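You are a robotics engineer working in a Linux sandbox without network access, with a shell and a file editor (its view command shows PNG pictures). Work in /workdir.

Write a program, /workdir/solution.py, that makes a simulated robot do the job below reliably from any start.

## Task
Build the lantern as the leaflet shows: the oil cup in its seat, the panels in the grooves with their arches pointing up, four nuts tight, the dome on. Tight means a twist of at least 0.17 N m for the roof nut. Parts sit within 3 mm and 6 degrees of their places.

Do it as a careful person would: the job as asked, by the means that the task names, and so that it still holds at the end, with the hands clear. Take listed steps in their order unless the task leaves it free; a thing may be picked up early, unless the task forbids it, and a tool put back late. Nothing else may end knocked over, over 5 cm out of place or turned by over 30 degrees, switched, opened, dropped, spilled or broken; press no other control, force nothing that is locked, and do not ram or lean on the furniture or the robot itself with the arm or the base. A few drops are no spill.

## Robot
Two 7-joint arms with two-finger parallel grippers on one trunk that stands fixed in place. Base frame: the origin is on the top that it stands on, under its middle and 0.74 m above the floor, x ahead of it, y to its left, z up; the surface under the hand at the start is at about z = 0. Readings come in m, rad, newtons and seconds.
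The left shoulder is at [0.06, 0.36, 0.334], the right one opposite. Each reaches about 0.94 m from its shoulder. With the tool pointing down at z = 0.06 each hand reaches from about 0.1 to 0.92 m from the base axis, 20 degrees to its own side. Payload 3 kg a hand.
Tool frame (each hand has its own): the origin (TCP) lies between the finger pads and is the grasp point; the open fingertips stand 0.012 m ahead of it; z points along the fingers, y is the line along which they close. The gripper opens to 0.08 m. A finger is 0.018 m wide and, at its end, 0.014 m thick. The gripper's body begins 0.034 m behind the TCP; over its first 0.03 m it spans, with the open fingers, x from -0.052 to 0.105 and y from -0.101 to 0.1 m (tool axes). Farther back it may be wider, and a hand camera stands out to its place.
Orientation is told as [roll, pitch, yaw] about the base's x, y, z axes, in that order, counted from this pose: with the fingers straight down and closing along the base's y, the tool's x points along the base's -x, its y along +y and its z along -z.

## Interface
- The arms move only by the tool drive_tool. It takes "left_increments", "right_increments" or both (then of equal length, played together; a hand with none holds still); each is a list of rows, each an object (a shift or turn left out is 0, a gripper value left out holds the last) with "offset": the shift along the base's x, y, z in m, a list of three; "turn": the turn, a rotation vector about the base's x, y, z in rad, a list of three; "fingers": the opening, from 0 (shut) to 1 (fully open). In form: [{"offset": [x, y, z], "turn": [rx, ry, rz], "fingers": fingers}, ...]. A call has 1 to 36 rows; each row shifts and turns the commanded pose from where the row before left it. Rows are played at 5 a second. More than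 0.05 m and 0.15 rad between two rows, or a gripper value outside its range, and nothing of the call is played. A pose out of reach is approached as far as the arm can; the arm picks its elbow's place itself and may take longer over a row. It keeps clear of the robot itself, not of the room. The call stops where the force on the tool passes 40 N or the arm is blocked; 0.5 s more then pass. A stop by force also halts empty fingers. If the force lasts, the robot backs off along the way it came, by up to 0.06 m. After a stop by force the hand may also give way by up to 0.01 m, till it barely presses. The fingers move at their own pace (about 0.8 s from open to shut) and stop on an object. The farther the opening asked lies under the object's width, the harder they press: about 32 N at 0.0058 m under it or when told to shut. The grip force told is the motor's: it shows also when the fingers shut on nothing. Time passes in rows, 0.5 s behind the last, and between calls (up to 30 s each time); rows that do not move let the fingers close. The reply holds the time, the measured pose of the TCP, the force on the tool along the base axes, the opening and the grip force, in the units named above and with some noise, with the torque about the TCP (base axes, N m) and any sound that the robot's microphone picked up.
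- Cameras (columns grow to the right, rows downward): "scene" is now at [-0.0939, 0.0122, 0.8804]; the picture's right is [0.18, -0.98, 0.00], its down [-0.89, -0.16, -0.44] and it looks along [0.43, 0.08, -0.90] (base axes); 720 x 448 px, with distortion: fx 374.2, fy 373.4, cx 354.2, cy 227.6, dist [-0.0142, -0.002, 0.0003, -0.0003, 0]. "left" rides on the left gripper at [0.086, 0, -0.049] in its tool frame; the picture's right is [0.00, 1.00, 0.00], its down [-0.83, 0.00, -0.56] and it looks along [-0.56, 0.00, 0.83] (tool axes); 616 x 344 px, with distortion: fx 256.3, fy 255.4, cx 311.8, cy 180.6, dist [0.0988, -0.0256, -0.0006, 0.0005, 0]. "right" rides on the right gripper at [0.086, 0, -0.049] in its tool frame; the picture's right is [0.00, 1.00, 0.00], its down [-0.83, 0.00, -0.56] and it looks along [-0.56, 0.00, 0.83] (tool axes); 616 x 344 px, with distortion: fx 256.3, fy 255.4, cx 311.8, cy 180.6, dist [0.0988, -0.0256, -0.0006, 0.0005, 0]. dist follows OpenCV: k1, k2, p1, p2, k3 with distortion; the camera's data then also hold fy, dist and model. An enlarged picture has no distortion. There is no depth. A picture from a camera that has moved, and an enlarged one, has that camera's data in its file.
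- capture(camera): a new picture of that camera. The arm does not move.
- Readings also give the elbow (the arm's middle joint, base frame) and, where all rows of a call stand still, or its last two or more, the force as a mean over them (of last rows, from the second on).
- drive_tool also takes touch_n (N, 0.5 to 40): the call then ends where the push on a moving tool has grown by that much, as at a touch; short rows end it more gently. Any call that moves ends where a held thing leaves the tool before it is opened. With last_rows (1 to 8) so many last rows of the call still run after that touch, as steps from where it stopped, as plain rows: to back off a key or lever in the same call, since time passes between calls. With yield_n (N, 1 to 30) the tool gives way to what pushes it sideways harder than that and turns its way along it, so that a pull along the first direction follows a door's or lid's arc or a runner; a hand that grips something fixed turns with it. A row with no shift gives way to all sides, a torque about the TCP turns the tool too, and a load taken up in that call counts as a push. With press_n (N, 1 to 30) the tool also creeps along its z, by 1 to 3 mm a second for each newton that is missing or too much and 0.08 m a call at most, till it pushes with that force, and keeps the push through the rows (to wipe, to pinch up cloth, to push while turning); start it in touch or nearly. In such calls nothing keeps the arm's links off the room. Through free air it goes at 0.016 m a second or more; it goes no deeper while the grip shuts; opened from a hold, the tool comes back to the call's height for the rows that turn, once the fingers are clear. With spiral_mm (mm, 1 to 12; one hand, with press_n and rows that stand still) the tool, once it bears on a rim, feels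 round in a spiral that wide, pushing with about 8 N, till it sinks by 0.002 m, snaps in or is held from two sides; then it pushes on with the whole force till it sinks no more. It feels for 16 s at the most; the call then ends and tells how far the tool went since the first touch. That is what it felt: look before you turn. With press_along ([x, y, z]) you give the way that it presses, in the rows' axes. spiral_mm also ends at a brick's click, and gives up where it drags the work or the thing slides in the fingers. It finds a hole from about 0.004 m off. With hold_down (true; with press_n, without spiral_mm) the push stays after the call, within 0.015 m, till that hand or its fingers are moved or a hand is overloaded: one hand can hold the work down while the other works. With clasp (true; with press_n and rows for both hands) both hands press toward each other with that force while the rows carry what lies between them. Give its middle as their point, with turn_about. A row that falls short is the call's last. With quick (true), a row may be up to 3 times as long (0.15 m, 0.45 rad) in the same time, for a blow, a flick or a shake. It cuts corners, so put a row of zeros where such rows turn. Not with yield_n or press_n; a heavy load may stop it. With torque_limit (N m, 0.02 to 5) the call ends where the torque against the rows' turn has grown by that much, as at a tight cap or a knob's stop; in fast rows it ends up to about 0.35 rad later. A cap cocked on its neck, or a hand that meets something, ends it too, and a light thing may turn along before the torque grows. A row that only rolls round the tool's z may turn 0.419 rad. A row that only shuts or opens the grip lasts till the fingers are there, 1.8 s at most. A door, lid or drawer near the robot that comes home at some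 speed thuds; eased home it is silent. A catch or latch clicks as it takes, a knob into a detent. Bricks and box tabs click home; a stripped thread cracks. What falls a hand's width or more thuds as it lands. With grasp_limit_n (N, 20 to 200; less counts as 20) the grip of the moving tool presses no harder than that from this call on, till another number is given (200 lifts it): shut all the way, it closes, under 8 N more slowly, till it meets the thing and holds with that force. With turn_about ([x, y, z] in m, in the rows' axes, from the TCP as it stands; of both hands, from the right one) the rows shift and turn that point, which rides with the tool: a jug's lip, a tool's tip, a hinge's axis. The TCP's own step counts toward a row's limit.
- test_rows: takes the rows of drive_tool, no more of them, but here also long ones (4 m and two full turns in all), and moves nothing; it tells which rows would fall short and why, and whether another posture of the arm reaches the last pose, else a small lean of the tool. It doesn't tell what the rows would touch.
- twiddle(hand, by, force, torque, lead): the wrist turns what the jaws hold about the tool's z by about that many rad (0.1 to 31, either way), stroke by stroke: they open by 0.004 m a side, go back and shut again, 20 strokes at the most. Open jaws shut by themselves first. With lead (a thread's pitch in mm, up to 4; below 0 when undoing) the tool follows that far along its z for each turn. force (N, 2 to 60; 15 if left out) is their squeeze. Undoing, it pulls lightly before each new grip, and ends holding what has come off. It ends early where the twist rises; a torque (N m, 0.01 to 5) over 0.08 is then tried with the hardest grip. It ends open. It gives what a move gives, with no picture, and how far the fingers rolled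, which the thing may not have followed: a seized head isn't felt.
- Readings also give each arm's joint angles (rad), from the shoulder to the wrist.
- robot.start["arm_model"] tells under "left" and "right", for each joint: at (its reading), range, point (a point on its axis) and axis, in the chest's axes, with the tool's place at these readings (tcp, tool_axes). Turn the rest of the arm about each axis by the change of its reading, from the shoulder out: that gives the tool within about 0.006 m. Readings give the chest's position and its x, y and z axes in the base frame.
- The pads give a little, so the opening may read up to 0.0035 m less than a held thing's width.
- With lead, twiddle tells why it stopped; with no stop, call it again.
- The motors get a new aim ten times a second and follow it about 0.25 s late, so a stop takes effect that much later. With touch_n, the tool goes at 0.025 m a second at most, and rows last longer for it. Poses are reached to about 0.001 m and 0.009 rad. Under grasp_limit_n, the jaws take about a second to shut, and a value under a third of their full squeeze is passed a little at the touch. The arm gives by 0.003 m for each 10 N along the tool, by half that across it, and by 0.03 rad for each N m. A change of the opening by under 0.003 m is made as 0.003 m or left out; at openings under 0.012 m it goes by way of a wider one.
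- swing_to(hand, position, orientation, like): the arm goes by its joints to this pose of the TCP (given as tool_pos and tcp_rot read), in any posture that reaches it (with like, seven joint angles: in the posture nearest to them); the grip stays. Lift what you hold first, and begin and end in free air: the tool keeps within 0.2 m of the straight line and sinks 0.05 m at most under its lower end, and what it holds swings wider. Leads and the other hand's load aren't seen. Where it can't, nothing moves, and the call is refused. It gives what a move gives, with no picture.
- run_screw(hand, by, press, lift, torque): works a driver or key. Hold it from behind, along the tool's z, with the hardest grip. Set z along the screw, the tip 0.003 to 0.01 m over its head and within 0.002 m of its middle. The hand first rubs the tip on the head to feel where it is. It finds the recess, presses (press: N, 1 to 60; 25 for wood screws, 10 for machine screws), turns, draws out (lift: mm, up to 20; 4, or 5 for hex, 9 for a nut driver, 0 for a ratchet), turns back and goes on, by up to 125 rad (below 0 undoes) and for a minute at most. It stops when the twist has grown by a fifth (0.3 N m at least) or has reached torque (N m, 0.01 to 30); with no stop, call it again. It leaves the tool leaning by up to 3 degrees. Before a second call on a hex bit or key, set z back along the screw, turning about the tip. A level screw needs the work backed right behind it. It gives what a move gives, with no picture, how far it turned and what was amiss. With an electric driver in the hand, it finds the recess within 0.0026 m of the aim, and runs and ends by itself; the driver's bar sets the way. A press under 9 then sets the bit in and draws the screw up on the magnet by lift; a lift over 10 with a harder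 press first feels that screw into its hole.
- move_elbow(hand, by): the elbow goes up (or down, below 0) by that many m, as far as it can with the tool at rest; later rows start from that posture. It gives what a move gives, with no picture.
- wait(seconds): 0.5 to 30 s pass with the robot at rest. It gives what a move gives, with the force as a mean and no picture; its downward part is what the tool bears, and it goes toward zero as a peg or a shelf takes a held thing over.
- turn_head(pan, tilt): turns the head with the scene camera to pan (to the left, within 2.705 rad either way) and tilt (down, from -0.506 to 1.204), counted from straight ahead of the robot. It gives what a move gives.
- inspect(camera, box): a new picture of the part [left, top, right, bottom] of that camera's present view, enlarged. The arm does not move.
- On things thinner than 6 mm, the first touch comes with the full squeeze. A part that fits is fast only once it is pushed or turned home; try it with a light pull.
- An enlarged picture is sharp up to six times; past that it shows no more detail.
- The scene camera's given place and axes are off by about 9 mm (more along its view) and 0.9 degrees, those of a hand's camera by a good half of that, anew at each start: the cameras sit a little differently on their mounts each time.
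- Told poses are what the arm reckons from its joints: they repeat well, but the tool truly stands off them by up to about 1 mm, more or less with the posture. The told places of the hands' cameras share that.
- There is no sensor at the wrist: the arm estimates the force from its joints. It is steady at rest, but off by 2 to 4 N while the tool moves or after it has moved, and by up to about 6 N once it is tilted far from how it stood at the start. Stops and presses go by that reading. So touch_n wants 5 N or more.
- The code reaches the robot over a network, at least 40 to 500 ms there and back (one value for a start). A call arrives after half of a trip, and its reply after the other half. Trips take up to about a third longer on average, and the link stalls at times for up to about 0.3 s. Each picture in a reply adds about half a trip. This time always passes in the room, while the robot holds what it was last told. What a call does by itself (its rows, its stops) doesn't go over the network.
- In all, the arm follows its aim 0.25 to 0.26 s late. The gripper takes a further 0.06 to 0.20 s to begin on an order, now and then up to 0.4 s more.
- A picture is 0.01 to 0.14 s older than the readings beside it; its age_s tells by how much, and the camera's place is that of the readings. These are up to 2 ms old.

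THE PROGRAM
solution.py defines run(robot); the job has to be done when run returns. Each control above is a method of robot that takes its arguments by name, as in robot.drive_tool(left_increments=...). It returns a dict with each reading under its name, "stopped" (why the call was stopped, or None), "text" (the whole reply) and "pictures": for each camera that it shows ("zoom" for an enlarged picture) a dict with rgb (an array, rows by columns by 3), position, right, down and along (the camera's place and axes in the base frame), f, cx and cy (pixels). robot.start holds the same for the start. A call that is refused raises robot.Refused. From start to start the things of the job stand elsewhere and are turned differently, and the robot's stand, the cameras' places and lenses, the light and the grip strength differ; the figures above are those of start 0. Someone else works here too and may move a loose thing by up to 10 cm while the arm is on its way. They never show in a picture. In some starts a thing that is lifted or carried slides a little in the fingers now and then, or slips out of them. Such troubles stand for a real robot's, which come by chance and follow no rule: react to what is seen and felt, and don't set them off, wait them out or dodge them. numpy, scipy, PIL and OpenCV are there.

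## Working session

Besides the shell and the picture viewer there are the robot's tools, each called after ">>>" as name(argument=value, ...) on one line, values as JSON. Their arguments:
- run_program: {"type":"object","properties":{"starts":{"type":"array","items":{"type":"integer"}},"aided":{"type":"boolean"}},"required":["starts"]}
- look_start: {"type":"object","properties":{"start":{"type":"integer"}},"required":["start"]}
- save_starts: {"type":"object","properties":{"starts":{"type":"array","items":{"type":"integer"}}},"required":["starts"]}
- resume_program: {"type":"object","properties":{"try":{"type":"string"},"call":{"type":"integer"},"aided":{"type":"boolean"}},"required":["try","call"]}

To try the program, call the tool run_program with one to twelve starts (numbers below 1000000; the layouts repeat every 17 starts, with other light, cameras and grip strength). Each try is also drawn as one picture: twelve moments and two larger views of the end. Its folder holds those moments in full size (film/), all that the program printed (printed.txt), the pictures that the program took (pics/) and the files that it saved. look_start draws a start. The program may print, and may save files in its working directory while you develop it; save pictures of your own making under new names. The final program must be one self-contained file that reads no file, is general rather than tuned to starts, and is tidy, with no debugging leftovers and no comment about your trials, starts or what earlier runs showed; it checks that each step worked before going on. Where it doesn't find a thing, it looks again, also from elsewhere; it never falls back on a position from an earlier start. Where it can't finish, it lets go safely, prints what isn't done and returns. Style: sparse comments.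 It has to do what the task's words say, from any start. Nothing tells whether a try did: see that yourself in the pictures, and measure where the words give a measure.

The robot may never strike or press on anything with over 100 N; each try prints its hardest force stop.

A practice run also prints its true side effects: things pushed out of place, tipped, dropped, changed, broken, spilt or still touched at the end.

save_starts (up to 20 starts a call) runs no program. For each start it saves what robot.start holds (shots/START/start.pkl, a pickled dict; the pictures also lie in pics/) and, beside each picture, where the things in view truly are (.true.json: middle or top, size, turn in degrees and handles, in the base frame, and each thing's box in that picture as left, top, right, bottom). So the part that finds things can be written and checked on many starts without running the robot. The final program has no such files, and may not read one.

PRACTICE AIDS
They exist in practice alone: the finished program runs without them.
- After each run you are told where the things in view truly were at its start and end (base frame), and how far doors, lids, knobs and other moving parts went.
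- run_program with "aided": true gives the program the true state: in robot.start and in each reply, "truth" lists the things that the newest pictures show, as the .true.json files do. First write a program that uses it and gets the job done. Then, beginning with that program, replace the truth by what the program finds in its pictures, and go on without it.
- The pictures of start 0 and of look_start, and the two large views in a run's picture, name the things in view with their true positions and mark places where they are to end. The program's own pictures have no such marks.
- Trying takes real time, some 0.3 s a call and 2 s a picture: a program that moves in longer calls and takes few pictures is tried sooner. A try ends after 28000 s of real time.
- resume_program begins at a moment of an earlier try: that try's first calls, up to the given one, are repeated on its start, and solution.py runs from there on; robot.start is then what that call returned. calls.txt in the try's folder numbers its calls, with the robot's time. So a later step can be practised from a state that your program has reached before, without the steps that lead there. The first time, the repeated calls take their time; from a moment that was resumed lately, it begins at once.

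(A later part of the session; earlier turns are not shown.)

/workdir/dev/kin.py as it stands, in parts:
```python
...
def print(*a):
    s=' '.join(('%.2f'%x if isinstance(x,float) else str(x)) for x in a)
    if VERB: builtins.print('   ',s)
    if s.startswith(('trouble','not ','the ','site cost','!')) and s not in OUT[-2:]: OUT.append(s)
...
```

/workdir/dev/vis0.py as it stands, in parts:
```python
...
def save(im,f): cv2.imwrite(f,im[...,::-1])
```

>>> run_program(starts=[236,237,238,239,240,242,243,245,246,247,248,250])

```text
start 236: the program ran to its end; ended at 2109 s after 855 calls; force stops 0; side effects: none; picture: runs/068_start236/film.png
truly, at the start (base frame, m): lantern base middle [0.293, 0.132, 0.009], turned 10.0 degrees; oil cup middle [0.248, -0.086, 0.013], turned 48.0 degrees; lantern roof middle [0.435, -0.057, 0.009], turned 77.0 degrees; grooved post middle [0.273, 0.396, 0.064], turned -101.0 degrees; pierced panel middle [0.461, 0.39, 0.052], turned -98.0 degrees; grooved post middle [0.263, 0.345, 0.064], turned -101.0 degrees; pierced panel middle [0.501, 0.384, 0.052], turned -98.0 degrees; grooved post middle [0.253, 0.294, 0.064], turned -101.0 degrees; pierced panel middle [0.541, 0.379, 0.052], turned -98.0 degrees; grooved post middle [0.243, 0.243, 0.064], turned -101.0 degrees; pierced panel middle [0.58, 0.373, 0.052], turned -98.0 degrees; lantern dome middle [0.415, -0.308, 0.039], turned 165.0 degrees; roof nut middle [0.329, -0.168, 0.012], turned 11.0 degrees; roof nut middle [0.399, -0.205, 0.012], turned -77.0 degrees; roof nut middle [0.433, 0.16, 0.012], turned 38.0 degrees; roof nut middle [0.474, -0.234, 0.012], turned 74.0 degrees
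truly, at the end (base frame, m): lantern base middle [0.292, 0.132, 0.009], turned 9.0 degrees; oil cup middle [0.293, 0.133, 0.026], turned 42.0 degrees; lantern roof middle [0.293, 0.132, 0.114], turned 9.0 degrees; grooved post middle [0.339, 0.099, 0.06], turned 96.0 degrees; pierced panel middle [0.286, 0.173, 0.059], turned -170.0 degrees; pierced panel middle [0.252, 0.125, 0.059], turned 100.0 degrees; grooved post middle [0.245, 0.166, 0.06], turned -83.0 degrees; pierced panel middle [0.333, 0.139, 0.059], turned -80.0 degrees; grooved post middle [0.259, 0.085, 0.06], turned 5.0 degrees; pierced panel middle [0.299, 0.092, 0.059], turned 10.0 degrees; lantern dome middle [0.292, 0.131, 0.155], turned -171.0 degrees; roof nut middle [0.327, 0.179, 0.126], turned -46.0 degrees; roof nut middle [0.245, 0.165, 0.126], turned 123.0 degrees; roof nut middle [0.34, 0.099, 0.125], turned 109.0 degrees; roof nut middle [0.259, 0.085, 0.126], turned 140.0 degrees
trouble: the nut is not where it was
trouble: stopped (left hand): the held thing left the tool; the commanded pose is now the measured one
trouble: stopped (right hand): the held thing left the tool; the commanded pose is now the measured one
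trouble: the post has its grooves on other sides than was planned for

start 237: the program ran to its end; ended at 2101 s after 1119 calls; force stops 4, the hardest at 47 N; side effects: none; picture: runs/068_start237/film.png
truly, at the start (base frame, m): lantern base middle [0.353, 0.045, 0.009], turned 124.0 degrees; oil cup middle [0.407, -0.168, 0.013], turned -78.0 degrees; lantern roof middle [0.538, -0.058, 0.009], turned 65.0 degrees; grooved post middle [0.239, 0.421, 0.064], turned -98.0 degrees; pierced panel middle [0.329, 0.231, 0.052], turned -108.0 degrees; grooved post middle [0.232, 0.37, 0.064], turned -98.0 degrees; pierced panel middle [0.367, 0.219, 0.052], turned -108.0 degrees; grooved post middle [0.225, 0.318, 0.064], turned -98.0 degrees; pierced panel middle [0.406, 0.207, 0.052], turned -108.0 degrees; grooved post middle [0.218, 0.267, 0.064], turned -98.0 degrees; pierced panel middle [0.444, 0.194, 0.052], turned -108.0 degrees; lantern dome middle [0.288, -0.184, 0.039], turned 146.0 degrees; roof nut middle [0.214, 0.012, 0.012], turned -11.0 degrees; roof nut middle [0.215, -0.039, 0.012], turned 172.0 degrees; roof nut middle [0.261, -0.349, 0.012], turned 117.0 degrees; roof nut middle [0.384, -0.225, 0.012], turned 160.0 degrees
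truly, at the end (base frame, m): lantern base middle [0.353, 0.045, 0.009], turned 124.0 degrees; lantern roof middle [0.354, 0.045, 0.114], turned 125.0 degrees; grooved post middle [0.343, -0.012, 0.06], turned 31.0 degrees; grooved post middle [0.364, 0.102, 0.06], turned -149.0 degrees; pierced panel middle [0.331, 0.079, 0.059], turned 35.0 degrees; grooved post middle [0.296, 0.056, 0.06], turned -59.0 degrees; pierced panel middle [0.377, 0.011, 0.059], turned 36.0 degrees; grooved post middle [0.41, 0.034, 0.06], turned 120.0 degrees; pierced panel middle [0.319, 0.022, 0.059], turned -55.0 degrees; lantern dome middle [0.354, 0.046, 0.155], turned 136.0 degrees; roof nut middle [0.296, 0.056, 0.125], turned -90.0 degrees; roof nut middle [0.364, 0.102, 0.125], turned 177.0 degrees; roof nut middle [0.41, 0.034, 0.125], turned 43.0 degrees; roof nut middle [0.343, -0.012, 0.125], turned 101.0 degrees
trouble: stopped (left hand): the held thing left the tool; the commanded pose is now the measured one
trouble: stopped in row 2 (left hand): the held thing left the tool; the commanded pose is now the measured one
trouble: stopped in row 4 (left hand): the force on the tool passed its limit at 46 N (the readings are from after the stop); the commanded pose is now the measured one
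trouble: stopped in row 4 (left hand): the force on the tool passed its limit at 47 N (the readings are from after the stop); the commanded pose is now the measured one
trouble: stopped in row 4 (left hand): the force on the tool passed its limit at 42 N (the readings are from after the stop); the commanded pose is now the measured one
trouble: stopped in row 4 (left hand): the force on the tool passed its limit at 40 N (the readings are from after the stop); the commanded pose is now the measured one
trouble: the roof is not where it was
trouble: stopped in row 2 (right hand): the held thing left the tool; the commanded pose is now the measured one

start 238: the program ran to its end; ended at 1611 s after 708 calls; force stops 0; side effects: none; picture: runs/068_start238/film.png
truly, at the start (base frame, m): lantern base middle [0.436, 0.186, 0.009], turned 117.0 degrees; oil cup middle [0.473, -0.128, 0.013], turned -3.0 degrees; lantern roof middle [0.437, 0.024, 0.009], turned -157.0 degrees; grooved post middle [0.251, 0.398, 0.064], turned -89.0 degrees; pierced panel middle [0.318, 0.419, 0.052], turned -90.0 degrees; grooved post middle [0.252, 0.346, 0.064], turned -89.0 degrees; pierced panel middle [0.358, 0.419, 0.052], turned -90.0 degrees; grooved post middle [0.252, 0.294, 0.064], turned -89.0 degrees; pierced panel middle [0.398, 0.419, 0.052], turned -90.0 degrees; grooved post middle [0.253, 0.242, 0.064], turned -89.0 degrees; pierced panel middle [0.438, 0.42, 0.052], turned -90.0 degrees; lantern dome middle [0.366, -0.313, 0.039], turned 72.0 degrees; roof nut middle [0.26, -0.088, 0.012], turned -47.0 degrees; roof nut middle [0.474, -0.229, 0.012], turned -112.0 degrees; roof nut middle [0.173, -0.201, 0.012], turned 14.0 degrees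; roof nut middle [0.239, 0.006, 0.012], turned -176.0 degrees
truly, at the end (base frame, m): lantern base middle [0.436, 0.185, 0.009], turned 116.0 degrees; oil cup middle [0.436, 0.186, 0.026], turned 173.0 degrees; lantern roof middle [0.436, 0.185, 0.114], turned 115.0 degrees; grooved post middle [0.454, 0.24, 0.06], turned -157.0 degrees; pierced panel middle [0.454, 0.148, 0.059], turned 27.0 degrees; grooved post middle [0.381, 0.204, 0.06], turned -67.0 degrees; pierced panel middle [0.472, 0.203, 0.059], turned -64.0 degrees; grooved post middle [0.417, 0.13, 0.06], turned 24.0 degrees; pierced panel middle [0.418, 0.222, 0.059], turned -153.0 degrees; grooved post middle [0.49, 0.166, 0.06], turned 112.0 degrees; pierced panel middle [0.399, 0.167, 0.059], turned 116.0 degrees; lantern dome middle [0.436, 0.184, 0.155], turned -133.0 degrees; roof nut middle [0.49, 0.166, 0.126], turned 113.0 degrees; roof nut middle [0.381, 0.204, 0.126], turned -6.0 degrees; roof nut middle [0.454, 0.24, 0.125], turned -146.0 degrees; roof nut middle [0.417, 0.129, 0.126], turned -55.0 degrees
trouble: the nut cannot be brought to its place as it is held
trouble: the nut is not where it was

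start 239: the program ran to its end; ended at 1832 s after 925 calls; force stops 0; side effects: none; picture: runs/068_start239/film.png
truly, at the start (base frame, m): lantern base middle [0.611, 0.323, 0.009], turned -41.0 degrees; oil cup middle [0.39, 0.227, 0.013], turned 31.0 degrees; lantern roof middle [0.424, 0.047, 0.009], turned -91.0 degrees; pierced panel middle [0.325, 0.388, 0.052], turned -58.0 degrees; pierced panel middle [0.359, 0.409, 0.052], turned -58.0 degrees; pierced panel middle [0.393, 0.43, 0.052], turned -58.0 degrees; grooved post middle [0.233, 0.449, 0.064], turned -80.0 degrees; pierced panel middle [0.427, 0.451, 0.052], turned -58.0 degrees; lantern dome middle [0.5, 0.173, 0.039], turned -172.0 degrees; roof nut middle [0.46, -0.103, 0.012], turned -175.0 degrees; roof nut middle [0.274, 0.168, 0.012], turned 99.0 degrees; roof nut middle [0.22, 0.192, 0.012], turned 13.0 degrees; roof nut middle [0.087, 0.101, 0.012], turned -175.0 degrees; panel rack middle [0.374, 0.419, 0.011], turned -58.0 degrees; lantern leaflet middle [0.622, -0.238, 0.133], turned -92.0 degrees
truly, at the end (base frame, m): lantern base middle [0.548, 0.294, 0.009], turned -41.0 degrees; oil cup middle [0.548, 0.294, 0.026], turned 35.0 degrees; lantern roof middle [0.547, 0.294, 0.114], turned 49.0 degrees; grooved post middle [0.543, 0.352, 0.06], turned -133.0 degrees; pierced panel middle [0.516, 0.321, 0.059], turned -130.0 degrees; grooved post middle [0.606, 0.299, 0.06], turned 136.0 degrees; pierced panel middle [0.578, 0.267, 0.059], turned -130.0 degrees; grooved post middle [0.552, 0.236, 0.06], turned 46.0 degrees; pierced panel middle [0.574, 0.326, 0.059], turned -40.0 degrees; grooved post middle [0.49, 0.29, 0.06], turned -44.0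 degrees; pierced panel middle [0.521, 0.263, 0.059], turned -41.0 degrees; lantern dome middle [0.547, 0.294, 0.155], turned 57.0 degrees; roof nut middle [0.606, 0.299, 0.125], turned -18.0 degrees; roof nut middle [0.552, 0.236, 0.125], turned 109.0 degrees; roof nut middle [0.543, 0.352, 0.126], turned -153.0 degrees; roof nut middle [0.49, 0.29, 0.126], turned 28.0 degrees
trouble: the panel is not in its place in the panel rack
trouble: the panel stands off the place that was planned for
trouble: the panel does not go into its place
trouble: the panel does not go into its place
trouble: the panel does not go into its place
trouble: the panel does not go into its place

start 240: the program ran to its end; ended at 1660 s after 734 calls; force stops 0; side effects: none; picture: runs/068_start240/film.png
truly, at the start (base frame, m): lantern base middle [0.37, 0.021, 0.009], turned -120.0 degrees; oil cup middle [0.232, 0.004, 0.013], turned -139.0 degrees; lantern roof middle [0.147, -0.131, 0.009], turned 147.0 degrees; grooved post middle [0.207, 0.276, 0.064], turned -87.0 degrees; pierced panel middle [0.399, 0.226, 0.052], turned -101.0 degrees; grooved post middle [0.21, 0.224, 0.064], turned -87.0 degrees; pierced panel middle [0.438, 0.219, 0.052], turned -101.0 degrees; grooved post middle [0.213, 0.172, 0.064], turned -87.0 degrees; pierced panel middle [0.478, 0.211, 0.052], turned -101.0 degrees; grooved post middle [0.215, 0.12, 0.064], turned -87.0 degrees; pierced panel middle [0.517, 0.203, 0.052], turned -101.0 degrees; lantern dome middle [0.261, -0.355, 0.039], turned 115.0 degrees; roof nut middle [0.439, -0.155, 0.012], turned -175.0 degrees; roof nut middle [0.375, -0.227, 0.012], turned 148.0 degrees; roof nut middle [0.25, -0.445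, 0.012], turned -139.0 degrees; roof nut middle [0.259, -0.171, 0.012], turned -44.0 degrees
truly, at the end (base frame, m): lantern base middle [0.37, 0.021, 0.009], turned -120.0 degrees; lantern roof middle [0.37, 0.021, 0.114], turned -29.0 degrees; grooved post middle [0.314, 0.006, 0.06], turned -34.0 degrees; pierced panel middle [0.406, 0.001, 0.059], turned -119.0 degrees; grooved post middle [0.355, 0.077, 0.06], turned -124.0 degrees; pierced panel middle [0.335, 0.042, 0.059], turned 61.0 degrees; grooved post middle [0.385, -0.035, 0.06], turned 56.0 degrees; pierced panel middle [0.35, -0.015, 0.059], turned -29.0 degrees; lantern dome middle [0.371, 0.02, 0.155], turned -94.0 degrees; roof nut middle [0.315, 0.006, 0.126], turned 107.0 degrees; roof nut middle [0.385, -0.035, 0.125], turned 116.0 degrees; roof nut middle [0.426, 0.036, 0.125], turned 139.0 degrees; roof nut middle [0.355, 0.077, 0.125], turned -66.0 degrees
trouble: the nut is not where it was
trouble: the nut stands off the place that was planned for

start 242: the program ran to its end; ended at 1793 s after 828 calls; force stops 0; side effects: none; picture: runs/068_start242/film.png
truly, at the start (base frame, m): lantern base middle [0.302, 0.08, 0.009], turned -31.0 degrees; oil cup middle [0.405, -0.207, 0.013], turned 143.0 degrees; lantern roof middle [0.333, -0.1, 0.009], turned -173.0 degrees; grooved post middle [0.264, 0.371, 0.064], turned -114.0 degrees; pierced panel middle [0.466, 0.288, 0.052], turned -104.0 degrees; grooved post middle [0.243, 0.323, 0.064], turned -114.0 degrees; pierced panel middle [0.505, 0.279, 0.052], turned -104.0 degrees; grooved post middle [0.223, 0.275, 0.064], turned -114.0 degrees; pierced panel middle [0.544, 0.269, 0.052], turned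 -104.0 degrees; grooved post middle [0.202, 0.228, 0.064], turned -114.0 degrees; pierced panel middle [0.583, 0.26, 0.052], turned -104.0 degrees; lantern dome middle [0.533, 0.002, 0.039], turned -57.0 degrees; roof nut middle [0.322, -0.227, 0.012], turned 19.0 degrees; roof nut middle [0.402, -0.391, 0.012], turned -52.0 degrees; roof nut middle [0.232, -0.091, 0.012], turned 19.0 degrees; roof nut middle [0.179, 0.044, 0.012], turned -130.0 degrees
truly, at the end (base frame, m): lantern base middle [0.301, 0.08, 0.009], turned -30.0 degrees; lantern roof middle [0.301, 0.08, 0.114], turned -119.0 degrees; grooved post middle [0.286, 0.136, 0.06], turned -122.0 degrees; pierced panel middle [0.265, 0.1, 0.059], turned 61.0 degrees; grooved post middle [0.357, 0.095, 0.06], turned 147.0 degrees; pierced panel middle [0.321, 0.116, 0.059], turned 151.0 degrees; grooved post middle [0.316, 0.024, 0.06], turned 57.0 degrees; pierced panel middle [0.28, 0.044, 0.059], turned 150.0 degrees; grooved post middle [0.245, 0.065, 0.06], turned -33.0 degrees; pierced panel middle [0.336, 0.06, 0.059], turned 60.0 degrees; lantern dome middle [0.301, 0.08, 0.155], turned 154.0 degrees; roof nut middle [0.245, 0.065, 0.126], turned 112.0 degrees; roof nut middle [0.286, 0.136, 0.125], turned -33.0 degrees; roof nut middle [0.357, 0.095, 0.125], turned 112.0 degrees; roof nut middle [0.315, 0.024, 0.126], turned -14.0 degrees
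trouble: stopped (left hand): the held thing left the tool; the commanded pose is now the measured one
trouble: the nut cannot be made out in the fingers

start 243: the program ran to its end; ended at 1524 s after 755 calls; force stops 0; side effects: none; picture: runs/068_start243/film.png
truly, at the start (base frame, m): lantern base middle [0.376, -0.107, 0.009], turned 178.0 degrees; oil cup middle [0.197, -0.096, 0.013], turned -85.0 degrees; lantern roof middle [0.548, -0.047, 0.009], turned -95.0 degrees; grooved post middle [0.242, 0.28, 0.064], turned -119.0 degrees; pierced panel middle [0.471, 0.125, 0.052], turned -74.0 degrees; grooved post middle [0.216, 0.234, 0.064], turned -119.0 degrees; pierced panel middle [0.509, 0.136, 0.052], turned -74.0 degrees; grooved post middle [0.191, 0.189, 0.064], turned -119.0 degrees; pierced panel middle [0.547, 0.147, 0.052], turned -74.0 degrees; grooved post middle [0.166, 0.143, 0.064], turned -119.0 degrees; pierced panel middle [0.586, 0.159, 0.052], turned -74.0 degrees; lantern dome middle [0.305, -0.319, 0.039], turned 112.0 degrees; roof nut middle [0.254, -0.408, 0.012], turned -40.0 degrees; roof nut middle [0.456, -0.311, 0.012], turned 172.0 degrees; roof nut middle [0.248, -0.173, 0.012], turned -165.0 degrees; roof nut middle [0.3, -0.204, 0.012], turned 79.0 degrees
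truly, at the end (base frame, m): lantern base middle [0.376, -0.107, 0.009], turned 179.0 degrees; lantern roof middle [0.376, -0.106, 0.114], turned 179.0 degrees; pierced panel middle [0.375, -0.148, 0.059], turned 179.0 degrees; grooved post middle [0.336, -0.065, 0.06], turned -95.0 degrees; pierced panel middle [0.335, -0.105, 0.059], turned -90.0 degrees; grooved post middle [0.416, -0.149, 0.06], turned 85.0 degrees; pierced panel middle [0.377, -0.065, 0.059], turned -1.0 degrees; grooved post middle [0.334, -0.147, 0.06], turned -5.0 degrees; pierced panel middle [0.417, -0.108, 0.059], turned -90.0 degrees; lantern dome middle [0.376, -0.106, 0.155], turned 81.0 degrees; roof nut middle [0.416, -0.149, 0.126], turned -175.0 degrees; roof nut middle [0.336, -0.065, 0.125], turned 151.0 degrees; roof nut middle [0.418, -0.067, 0.125], turned -20.0 degrees; roof nut middle [0.335, -0.147, 0.126], turned -42.0 degrees
trouble: stopped (left hand): the held thing left the tool; the commanded pose is now the measured one

start 245: the program ran to its end; ended at 1398 s after 698 calls; force stops 0; side effects: none; picture: runs/068_start245/film.png
truly, at the start (base frame, m): lantern base middle [0.402, -0.268, 0.009], turned -106.0 degrees; oil cup middle [0.463, -0.407, 0.013], turned -37.0 degrees; lantern roof middle [0.43, 0.043, 0.009], turned -112.0 degrees; grooved post middle [0.289, 0.308, 0.064], turned -106.0 degrees; pierced panel middle [0.42, 0.242, 0.052], turned -73.0 degrees; grooved post middle [0.274, 0.258, 0.064], turned -106.0 degrees; pierced panel middle [0.458, 0.254, 0.052], turned -73.0 degrees; grooved post middle [0.26, 0.208, 0.064], turned -106.0 degrees; pierced panel middle [0.497, 0.266, 0.052], turned -73.0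 degrees; grooved post middle [0.246, 0.158, 0.064], turned -106.0 degrees; pierced panel middle [0.535, 0.277, 0.052], turned -73.0 degrees; lantern dome middle [0.295, -0.407, 0.039], turned -87.0 degrees; roof nut middle [0.288, -0.306, 0.012], turned 149.0 degrees; roof nut middle [0.381, -0.141, 0.012], turned -82.0 degrees; roof nut middle [0.17, -0.241, 0.012], turned -80.0 degrees; roof nut middle [0.235, -0.174, 0.012], turned 89.0 degrees
truly, at the end (base frame, m): lantern base middle [0.402, -0.268, 0.009], turned -105.0 degrees; lantern roof middle [0.402, -0.268, 0.114], turned -15.0 degrees; grooved post middle [0.374, -0.217, 0.06], turned -109.0 degrees; pierced panel middle [0.363, -0.256, 0.059], turned -105.0 degrees; grooved post middle [0.352, -0.296, 0.06], turned -20.0 degrees; pierced panel middle [0.391, -0.307, 0.059], turned -14.0 degrees; lantern dome middle [0.402, -0.268, 0.155], turned -87.0 degrees; roof nut middle [0.352, -0.296, 0.125], turned -38.0 degrees; roof nut middle [0.431, -0.318, 0.125], turned -31.0 degrees; roof nut middle [0.452, -0.239, 0.125], turned -53.0 degrees; roof nut middle [0.374, -0.217, 0.125], turned -171.0 degrees

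start 246: the program ran to its end; ended at 1585 s after 800 calls; force stops 0; side effects: none; picture: runs/068_start246/film.png
truly, at the start (base frame, m): lantern base middle [0.354, 0.011, 0.009], turned -28.0 degrees; oil cup middle [0.184, -0.42, 0.013], turned 14.0 degrees; lantern roof middle [0.596, -0.147, 0.009], turned 100.0 degrees; grooved post middle [0.212, 0.265, 0.064], turned -120.0 degrees; pierced panel middle [0.344, 0.226, 0.052], turned -94.0 degrees; grooved post middle [0.186, 0.221, 0.064], turned -120.0 degrees; pierced panel middle [0.384, 0.223, 0.052], turned -94.0 degrees; grooved post middle [0.16, 0.176, 0.064], turned -120.0 degrees; pierced panel middle [0.424, 0.221, 0.052], turned -94.0 degrees; grooved post middle [0.134, 0.131, 0.064], turned -120.0 degrees; pierced panel middle [0.463, 0.218, 0.052], turned -94.0 degrees; lantern dome middle [0.279, -0.246, 0.039], turned 98.0 degrees; roof nut middle [0.383, -0.407, 0.012], turned -91.0 degrees; roof nut middle [0.367, -0.463, 0.012], turned -60.0 degrees; roof nut middle [0.193, -0.229, 0.012], turned -176.0 degrees; roof nut middle [0.485, -0.141, 0.012], turned -72.0 degrees
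truly, at the end (base frame, m): lantern base middle [0.354, 0.011, 0.009], turned -26.0 degrees; lantern roof middle [0.353, 0.011, 0.114], turned 155.0 degrees; grooved post middle [0.335, 0.066, 0.06], turned -119.0 degrees; grooved post middle [0.299, -0.008, 0.06], turned -28.0 degrees; pierced panel middle [0.391, -0.007, 0.059], turned -116.0 degrees; grooved post middle [0.373, -0.043, 0.06], turned 62.0 degrees; pierced panel middle [0.316, 0.029, 0.059], turned 65.0 degrees; grooved post middle [0.409, 0.031, 0.06], turned 151.0 degrees; pierced panel middle [0.336, -0.025, 0.059], turned -25.0 degrees; lantern dome middle [0.353, 0.011, 0.155], turned 149.0 degrees; roof nut middle [0.299, -0.008, 0.126], turned -113.0 degrees; roof nut middle [0.409, 0.031, 0.125], turned 31.0 degrees; roof nut middle [0.373, -0.043, 0.125], turned -45.0 degrees; roof nut middle [0.335, 0.066, 0.125], turned -134.0 degrees

start 247: the program ran to its end; ended at 1488 s after 769 calls; force stops 0; side effects: none; picture: runs/068_start247/film.png
truly, at the start (base frame, m): lantern base middle [0.421, 0.089, 0.009], turned 27.0 degrees; oil cup middle [0.565, -0.041, 0.013], turned -167.0 degrees; lantern roof middle [0.202, 0.027, 0.009], turned 130.0 degrees; grooved post middle [0.286, 0.325, 0.064], turned -106.0 degrees; pierced panel middle [0.394, 0.272, 0.052], turned -86.0 degrees; grooved post middle [0.271, 0.275, 0.064], turned -106.0 degrees; pierced panel middle [0.434, 0.275, 0.052], turned -86.0 degrees; grooved post middle [0.257, 0.225, 0.064], turned -106.0 degrees; pierced panel middle [0.474, 0.278, 0.052], turned -86.0 degrees; grooved post middle [0.243, 0.175, 0.064], turned -106.0 degrees; pierced panel middle [0.514, 0.281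, 0.052], turned -86.0 degrees; lantern dome middle [0.243, -0.24, 0.039], turned -162.0 degrees; roof nut middle [0.417, -0.174, 0.012], turned -174.0 degrees; roof nut middle [0.381, -0.125, 0.012], turned -166.0 degrees; roof nut middle [0.319, -0.314, 0.012], turned -119.0 degrees; roof nut middle [0.326, -0.419, 0.012], turned -106.0 degrees
truly, at the end (base frame, m): lantern base middle [0.421, 0.088, 0.009], turned 27.0 degrees; oil cup middle [0.422, 0.089, 0.026], turned -38.0 degrees; lantern roof middle [0.421, 0.088, 0.114], turned -153.0 degrees; pierced panel middle [0.385, 0.07, 0.059], turned -63.0 degrees; grooved post middle [0.476, 0.07, 0.06], turned 114.0 degrees; pierced panel middle [0.439, 0.051, 0.059], turned 27.0 degrees; grooved post middle [0.403, 0.033, 0.06], turned 23.0 degrees; pierced panel middle [0.458, 0.106, 0.059], turned -63.0 degrees; grooved post middle [0.366, 0.107, 0.06], turned -67.0 degrees; pierced panel middle [0.403, 0.125, 0.059], turned -152.0 degrees; lantern dome middle [0.421, 0.088, 0.155], turned 15.0 degrees; roof nut middle [0.403, 0.033, 0.125], turned 111.0 degrees; roof nut middle [0.366, 0.107, 0.125], turned -180.0 degrees; roof nut middle [0.476, 0.069, 0.126], turned 100.0 degrees; roof nut middle [0.439, 0.144, 0.125], turned 139.0 degrees
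trouble: the cup is not where it was
trouble: stopped (left hand): the held thing left the tool; the commanded pose is now the measured one
trouble: stopped (left hand): the held thing left the tool; the commanded pose is now the measured one

start 248: the program ran to its end; ended at 2124 s after 903 calls; force stops 0; side effects: none; picture: runs/068_start248/film.png
truly, at the start (base frame, m): lantern base middle [0.363, 0.016, 0.009], turned -177.0 degrees; oil cup middle [0.202, 0.068, 0.013], turned 43.0 degrees; lantern roof middle [0.507, 0.01, 0.009], turned -89.0 degrees; grooved post middle [0.285, 0.341, 0.064], turned -108.0 degrees; pierced panel middle [0.474, 0.167, 0.052], turned -102.0 degrees; grooved post middle [0.269, 0.291, 0.064], turned -108.0 degrees; pierced panel middle [0.514, 0.159, 0.052], turned -102.0 degrees; grooved post middle [0.253, 0.242, 0.064], turned -108.0 degrees; pierced panel middle [0.553, 0.15, 0.052], turned -102.0 degrees; grooved post middle [0.238, 0.192, 0.064], turned -108.0 degrees; pierced panel middle [0.592, 0.142, 0.052], turned -102.0 degrees; lantern dome middle [0.409, -0.154, 0.039], turned -68.0 degrees; roof nut middle [0.274, -0.389, 0.012], turned -132.0 degrees; roof nut middle [0.305, -0.188, 0.012], turned -21.0 degrees; roof nut middle [0.205, -0.048, 0.012], turned -147.0 degrees; roof nut middle [0.45, -0.232, 0.012], turned -90.0 degrees
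truly, at the end (base frame, m): lantern base middle [0.362, 0.016, 0.009], turned -178.0 degrees; lantern roof middle [0.362, 0.017, 0.114], turned -87.0 degrees; grooved post middle [0.402, 0.059, 0.06], turned 178.0 degrees; pierced panel middle [0.364, -0.025, 0.059], turned -177.0 degrees; grooved post middle [0.405, -0.023, 0.06], turned 89.0 degrees; pierced panel middle [0.321, 0.015, 0.059], turned -87.0 degrees; grooved post middle [0.32, 0.056, 0.06], turned -90.0 degrees; pierced panel middle [0.403, 0.018, 0.059], turned -87.0 degrees; grooved post middle [0.323, -0.026, 0.06], turned -1.0 degrees; pierced panel middle [0.361, 0.057, 0.059], turned 3.0 degrees; lantern dome middle [0.363, 0.016, 0.155], turned 26.0 degrees; roof nut middle [0.405, -0.023, 0.125], turned -165.0 degrees; roof nut middle [0.32, 0.055, 0.126], turned -18.0 degrees; roof nut middle [0.402, 0.059, 0.125], turned -64.0 degrees; roof nut middle [0.323, -0.026, 0.126], turned -103.0 degrees
trouble: stopped (right hand): the held thing left the tool; the commanded pose is now the measured one
trouble: stopped in row 2 (left hand): the held thing left the tool; the commanded pose is now the measured one

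start 250: the program ran to its end; ended at 1381 s after 690 calls; force stops 0; side effects: none; picture: runs/068_start250/film.png
truly, at the start (base frame, m): lantern base middle [0.29, 0.02, 0.009], turned -161.0 degrees; oil cup middle [0.455, -0.103, 0.013], turned 20.0 degrees; lantern roof middle [0.295, -0.197, 0.009], turned -91.0 degrees; grooved post middle [0.233, 0.319, 0.064], turned -94.0 degrees; pierced panel middle [0.409, 0.232, 0.052], turned -86.0 degrees; grooved post middle [0.229, 0.267, 0.064], turned -94.0 degrees; pierced panel middle [0.449, 0.234, 0.052], turned -86.0 degrees; grooved post middle [0.226, 0.215, 0.064], turned -94.0 degrees; pierced panel middle [0.488, 0.237, 0.052], turned -86.0 degrees; grooved post middle [0.222, 0.163, 0.064], turned -94.0 degrees; pierced panel middle [0.528, 0.239, 0.052], turned -86.0 degrees; lantern dome middle [0.312, -0.366, 0.039], turned -36.0 degrees; roof nut middle [0.397, -0.292, 0.012], turned -127.0 degrees; roof nut middle [0.444, -0.194, 0.012], turned 118.0 degrees; roof nut middle [0.34, -0.416, 0.012], turned -99.0 degrees; roof nut middle [0.452, -0.329, 0.012], turned -81.0 degrees
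truly, at the end (base frame, m): lantern base middle [0.29, 0.02, 0.009], turned -161.0 degrees; lantern roof middle [0.289, 0.019, 0.114], turned 19.0 degrees; grooved post middle [0.238, 0.045, 0.06], turned -75.0 degrees; pierced panel middle [0.328, 0.033, 0.059], turned -70.0 degrees; grooved post middle [0.342, -0.005, 0.06], turned 105.0 degrees; pierced panel middle [0.303, -0.018, 0.059], turned -160.0 degrees; grooved post middle [0.315, 0.072, 0.06], turned -165.0 degrees; grooved post middle [0.265, -0.032, 0.06], turned 16.0 degrees; pierced panel middle [0.251, 0.007, 0.059], turned 110.0 degrees; lantern dome middle [0.289, 0.019, 0.155], turned -137.0 degrees; roof nut middle [0.238, 0.045, 0.125], turned -45.0 degrees; roof nut middle [0.315, 0.072, 0.125], turned -137.0 degrees; roof nut middle [0.342, -0.005, 0.125], turned 134.0 degrees; roof nut middle [0.265, -0.032, 0.126], turned -21.0 degrees
```

```bash
cd /workdir && cmp solution.py solution_068.py && cmp solution.py runs/068_start236/solution.py && python3 - <<'E'
from PIL import Image, ImageDraw
import glob
W=Image.new('RGB',(480*4,300*3))
for i,s in enumerate([236,237,238,239,240,242,243,245,246,247,248,250]):
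    im=Image.open(sorted(glob.glob(f'runs/068_start{s}/film/*'))[-1]).convert('RGB').resize((480,300))
    ImageDraw.Draw(im).text((5,5),str(s),fill=(255,255,0))
    W.paste(im,((i%4)*480,(i//4)*300))
W.save('v/ends.png')
import os,cv2,numpy as np
r='runs/068_start237'
pics=sorted(int(os.path.basename(p).split('_')[0]) for p in glob.glob(r+'/pics/*_zoom.png'))
calls=[l.split() for l in open(r+'/calls.txt') if 'inspect' in l]
sel=[(p,c) for p,c in zip(pics,calls) if 560<float(c[1])<1400]
print(len(sel))
L=[]
for p,c in sel[:117]:
    im=cv2.resize(cv2.imread(f'{r}/pics/{p:03d}_zoom.png'),(205,115),interpolation=cv2.INTER_AREA); cv2.putText(im,f'{p} c{c[0]} {float(c[1]):.0f}s',(3,12),0,.4,(0,255,255)); L.append(im)
L+=[L[0]*0]*(-len(L)%9)
cv2.imwrite('v/a.png',np.vstack([np.hstack(L[i:i+9]) for i in range(0,len(L),9)]))
E
```

```text
113
```

View /workdir/v/ends.png

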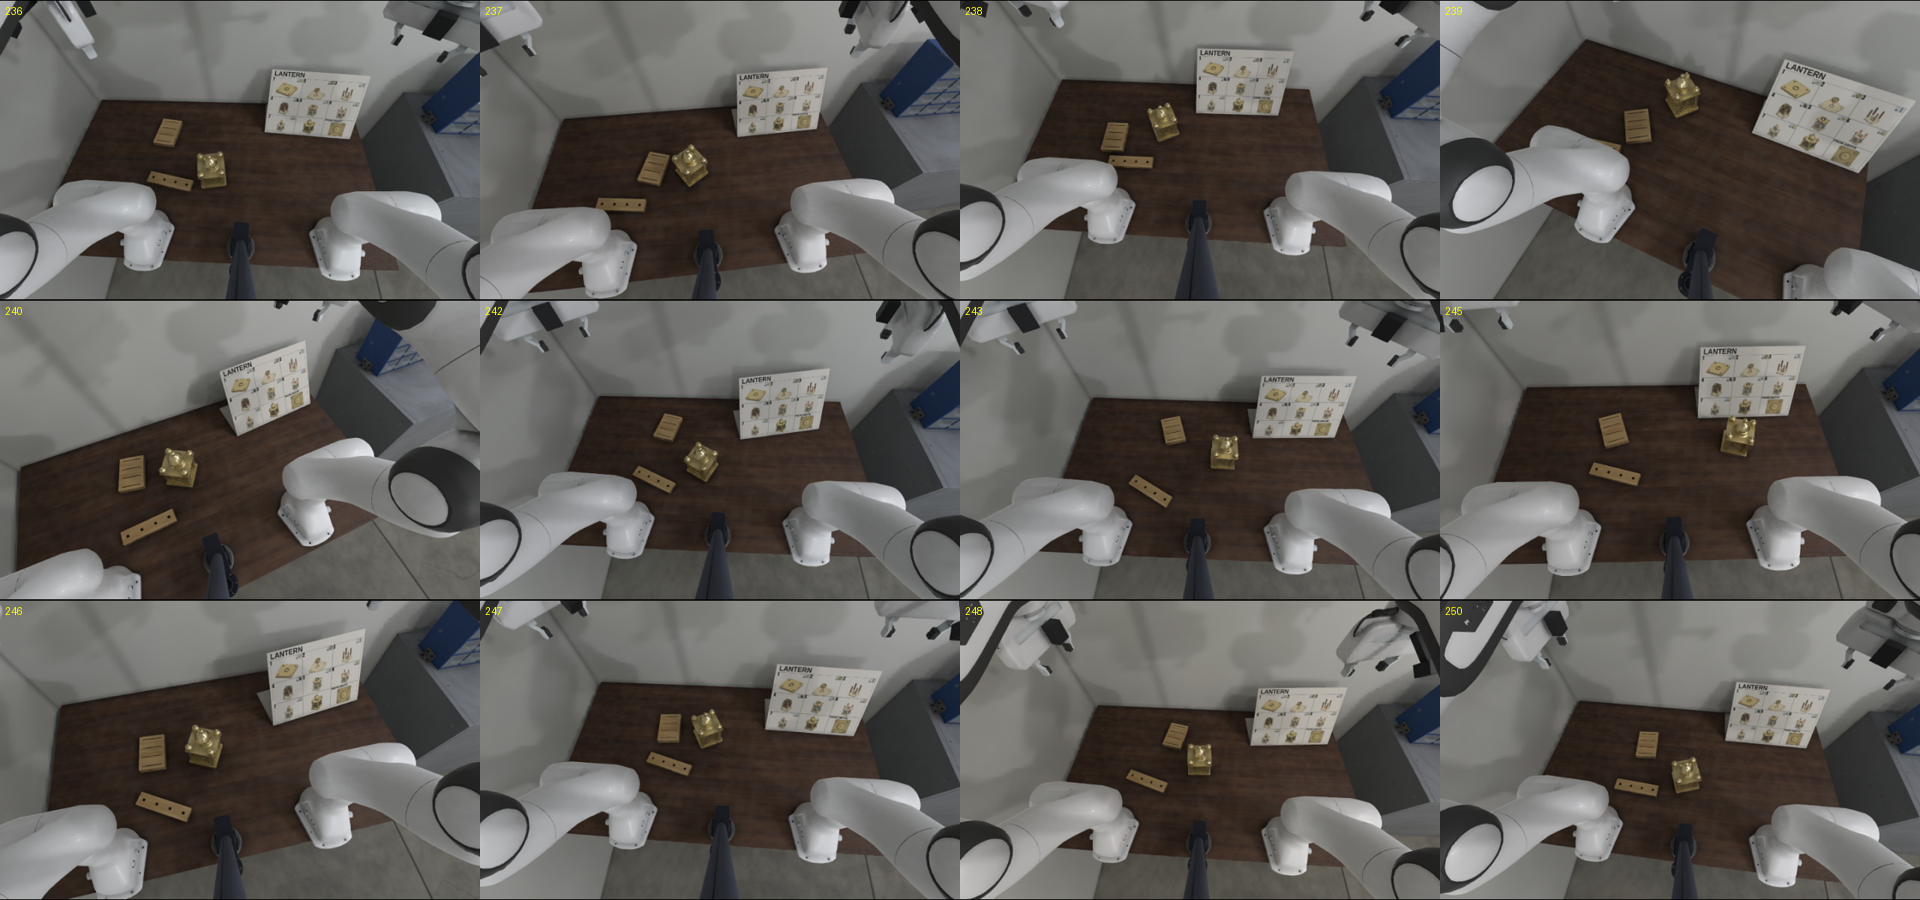

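View /workdir/v/a.png

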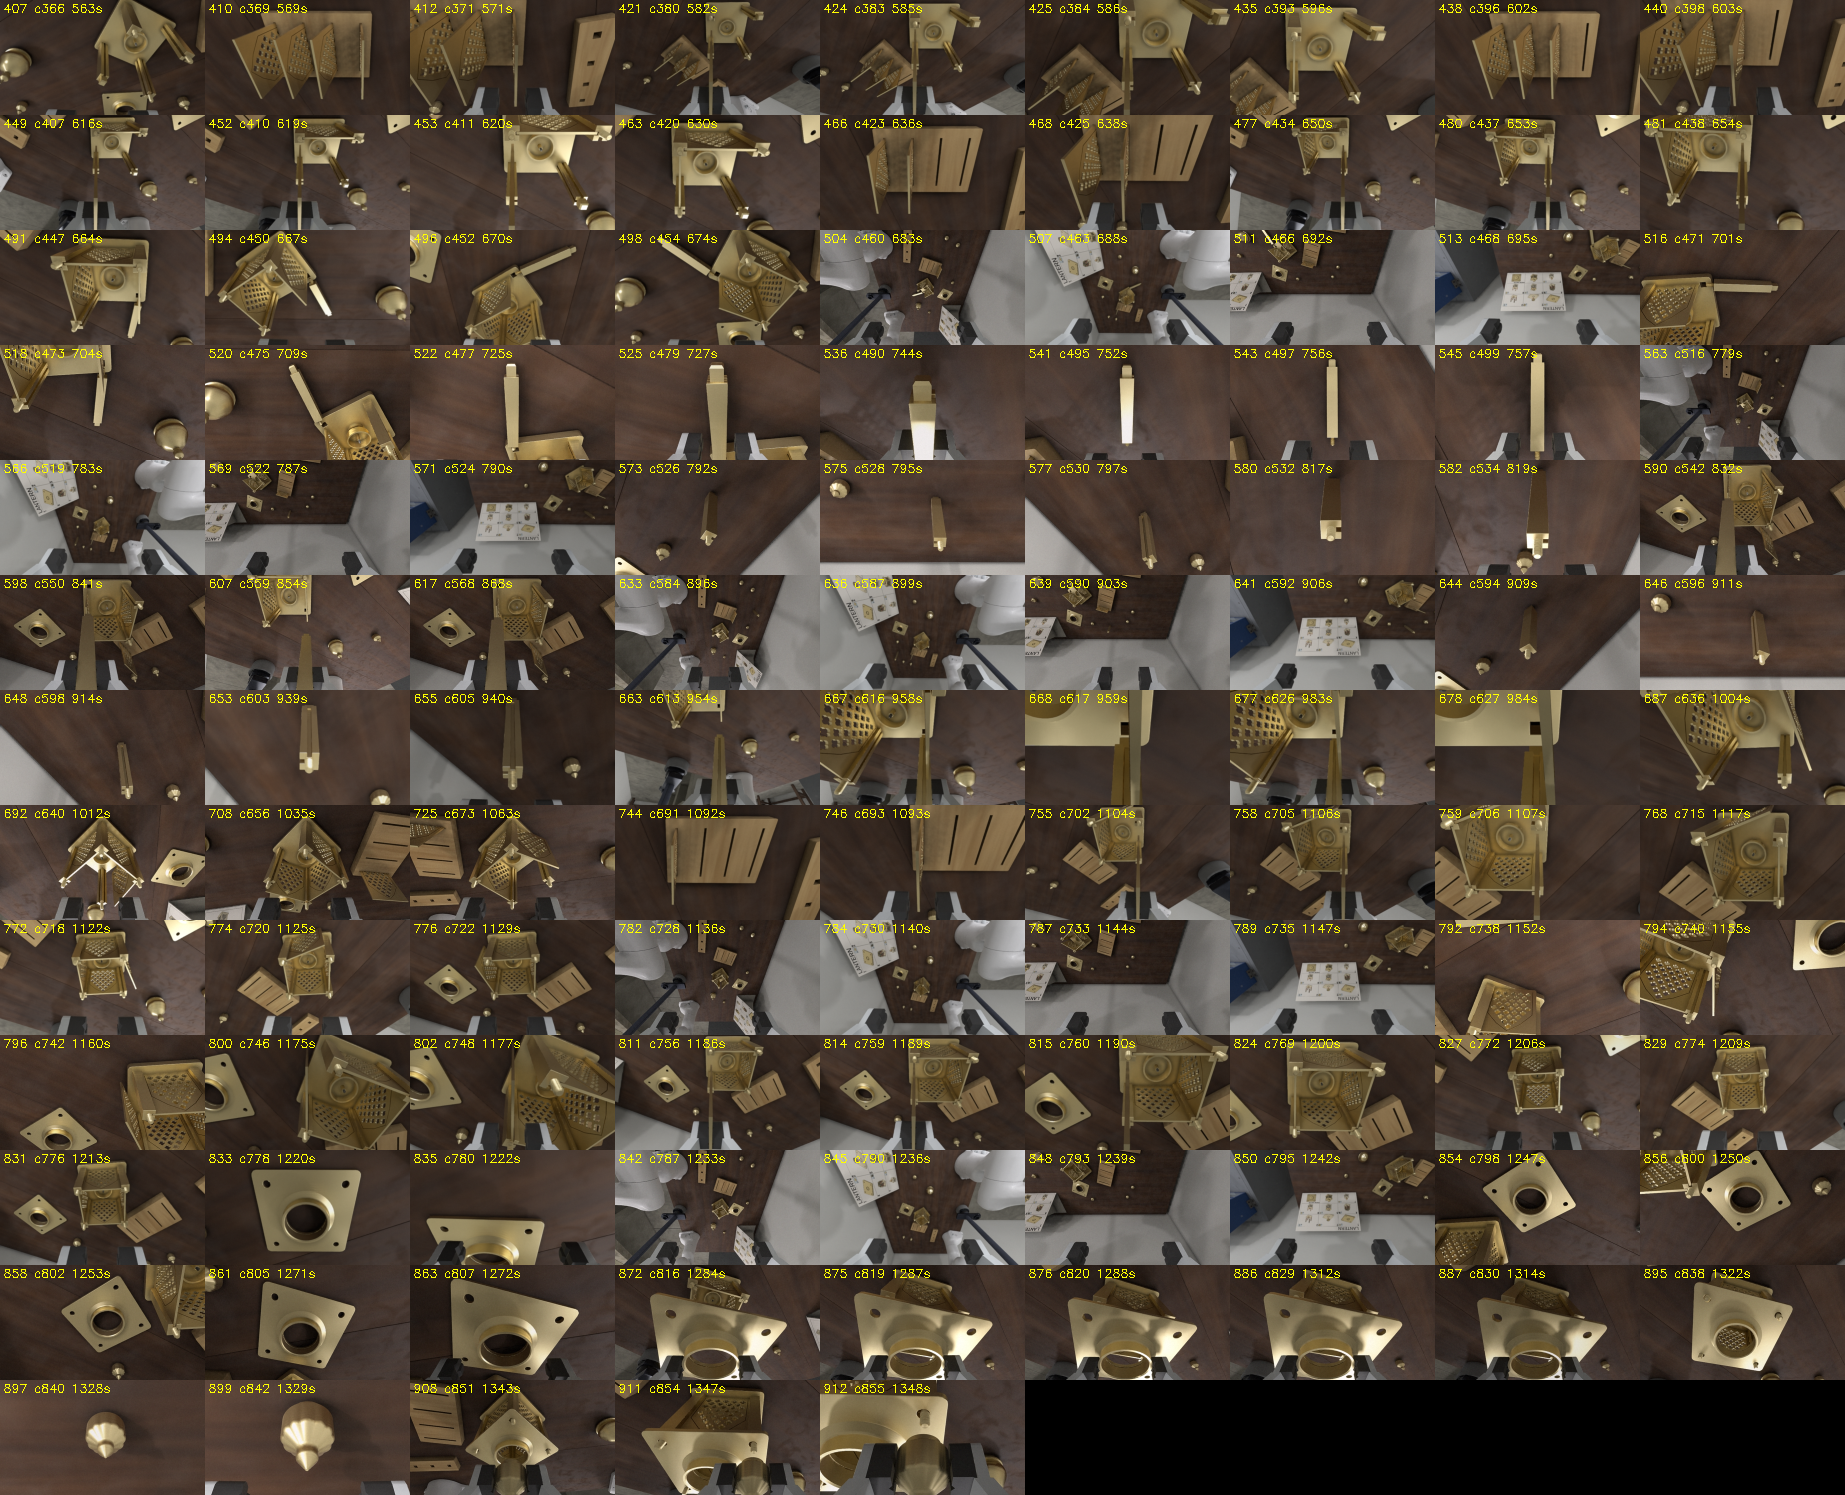

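```bash
cd /workdir && python3 - <<'E'
import glob,os,cv2,numpy as np
L=[]
for a in (463,477,480,481,491,496,590,607,667):
    im=cv2.imread(f'runs/068_start237/pics/{a:03d}_zoom.png'); im=cv2.resize(im,(616,344)); cv2.putText(im,str(a),(3,14),0,.5,(0,255,255)); L.append(im)
cv2.imwrite('v/a.png',np.vstack([np.hstack(L[i:i+3]) for i in range(0,9,3)]))
r='runs/068_start239'
pics=sorted(int(os.path.basename(p).split('_')[0]) for p in glob.glob(r+'/pics/*_zoom.png'))
calls=[l.split() for l in open(r+'/calls.txt') if 'inspect' in l]
sel=[(p,c) for p,c in zip(pics,calls) if 560<float(c[1])<1120]
L=[]
for p,c in sel[:81]:
    im=cv2.resize(cv2.imread(f'{r}/pics/{p:03d}_zoom.png'),(205,115),interpolation=cv2.INTER_AREA); cv2.putText(im,f'{p} c{c[0]} {float(c[1]):.0f}s',(3,12),0,.4,(0,255,255)); L.append(im)
L+=[L[0]*0]*(-len(L)%9)
cv2.imwrite('v/b.png',np.vstack([np.hstack(L[i:i+9]) for i in range(0,len(L),9)]))
E
awk '$1>=420 && $1<=447 || $1>=541 && $1<=551' runs/068_start237/calls.txt | awk '{printf "%s %s +%.1f; ", $1, substr($4,1,5), $2-p; p=$2}'
```

```text
420 inspe +629.8; 421 swing +2.4; 422 swing +4.1; 423 inspe +0.1; 424 drive +1.1; 425 inspe +0.1; 426 drive +0.9; 427 drive +1.7; 428 drive +1.0; 429 drive +0.9; 430 drive +1.0; 431 drive +1.4; 432 drive +1.3; 433 swing +4.5; 434 inspe +0.0; 435 drive +1.3; 436 drive +1.5; 437 inspe +0.1; 438 inspe +0.6; 439 drive +1.0; 440 drive +0.7; 441 drive +0.8; 442 drive +1.8; 443 drive +2.6; 444 drive +1.1; 445 drive +1.2; 446 drive +1.0; 447 inspe +0.1; 541 swing +167.8; 542 inspe +0.1; 543 drive +2.4; 544 drive +0.7; 545 drive +0.8; 546 drive +2.0; 547 drive +0.7; 548 drive +0.8; 549 swing +1.1; 550 inspe +0.1; 551 drive +2.3; 
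```

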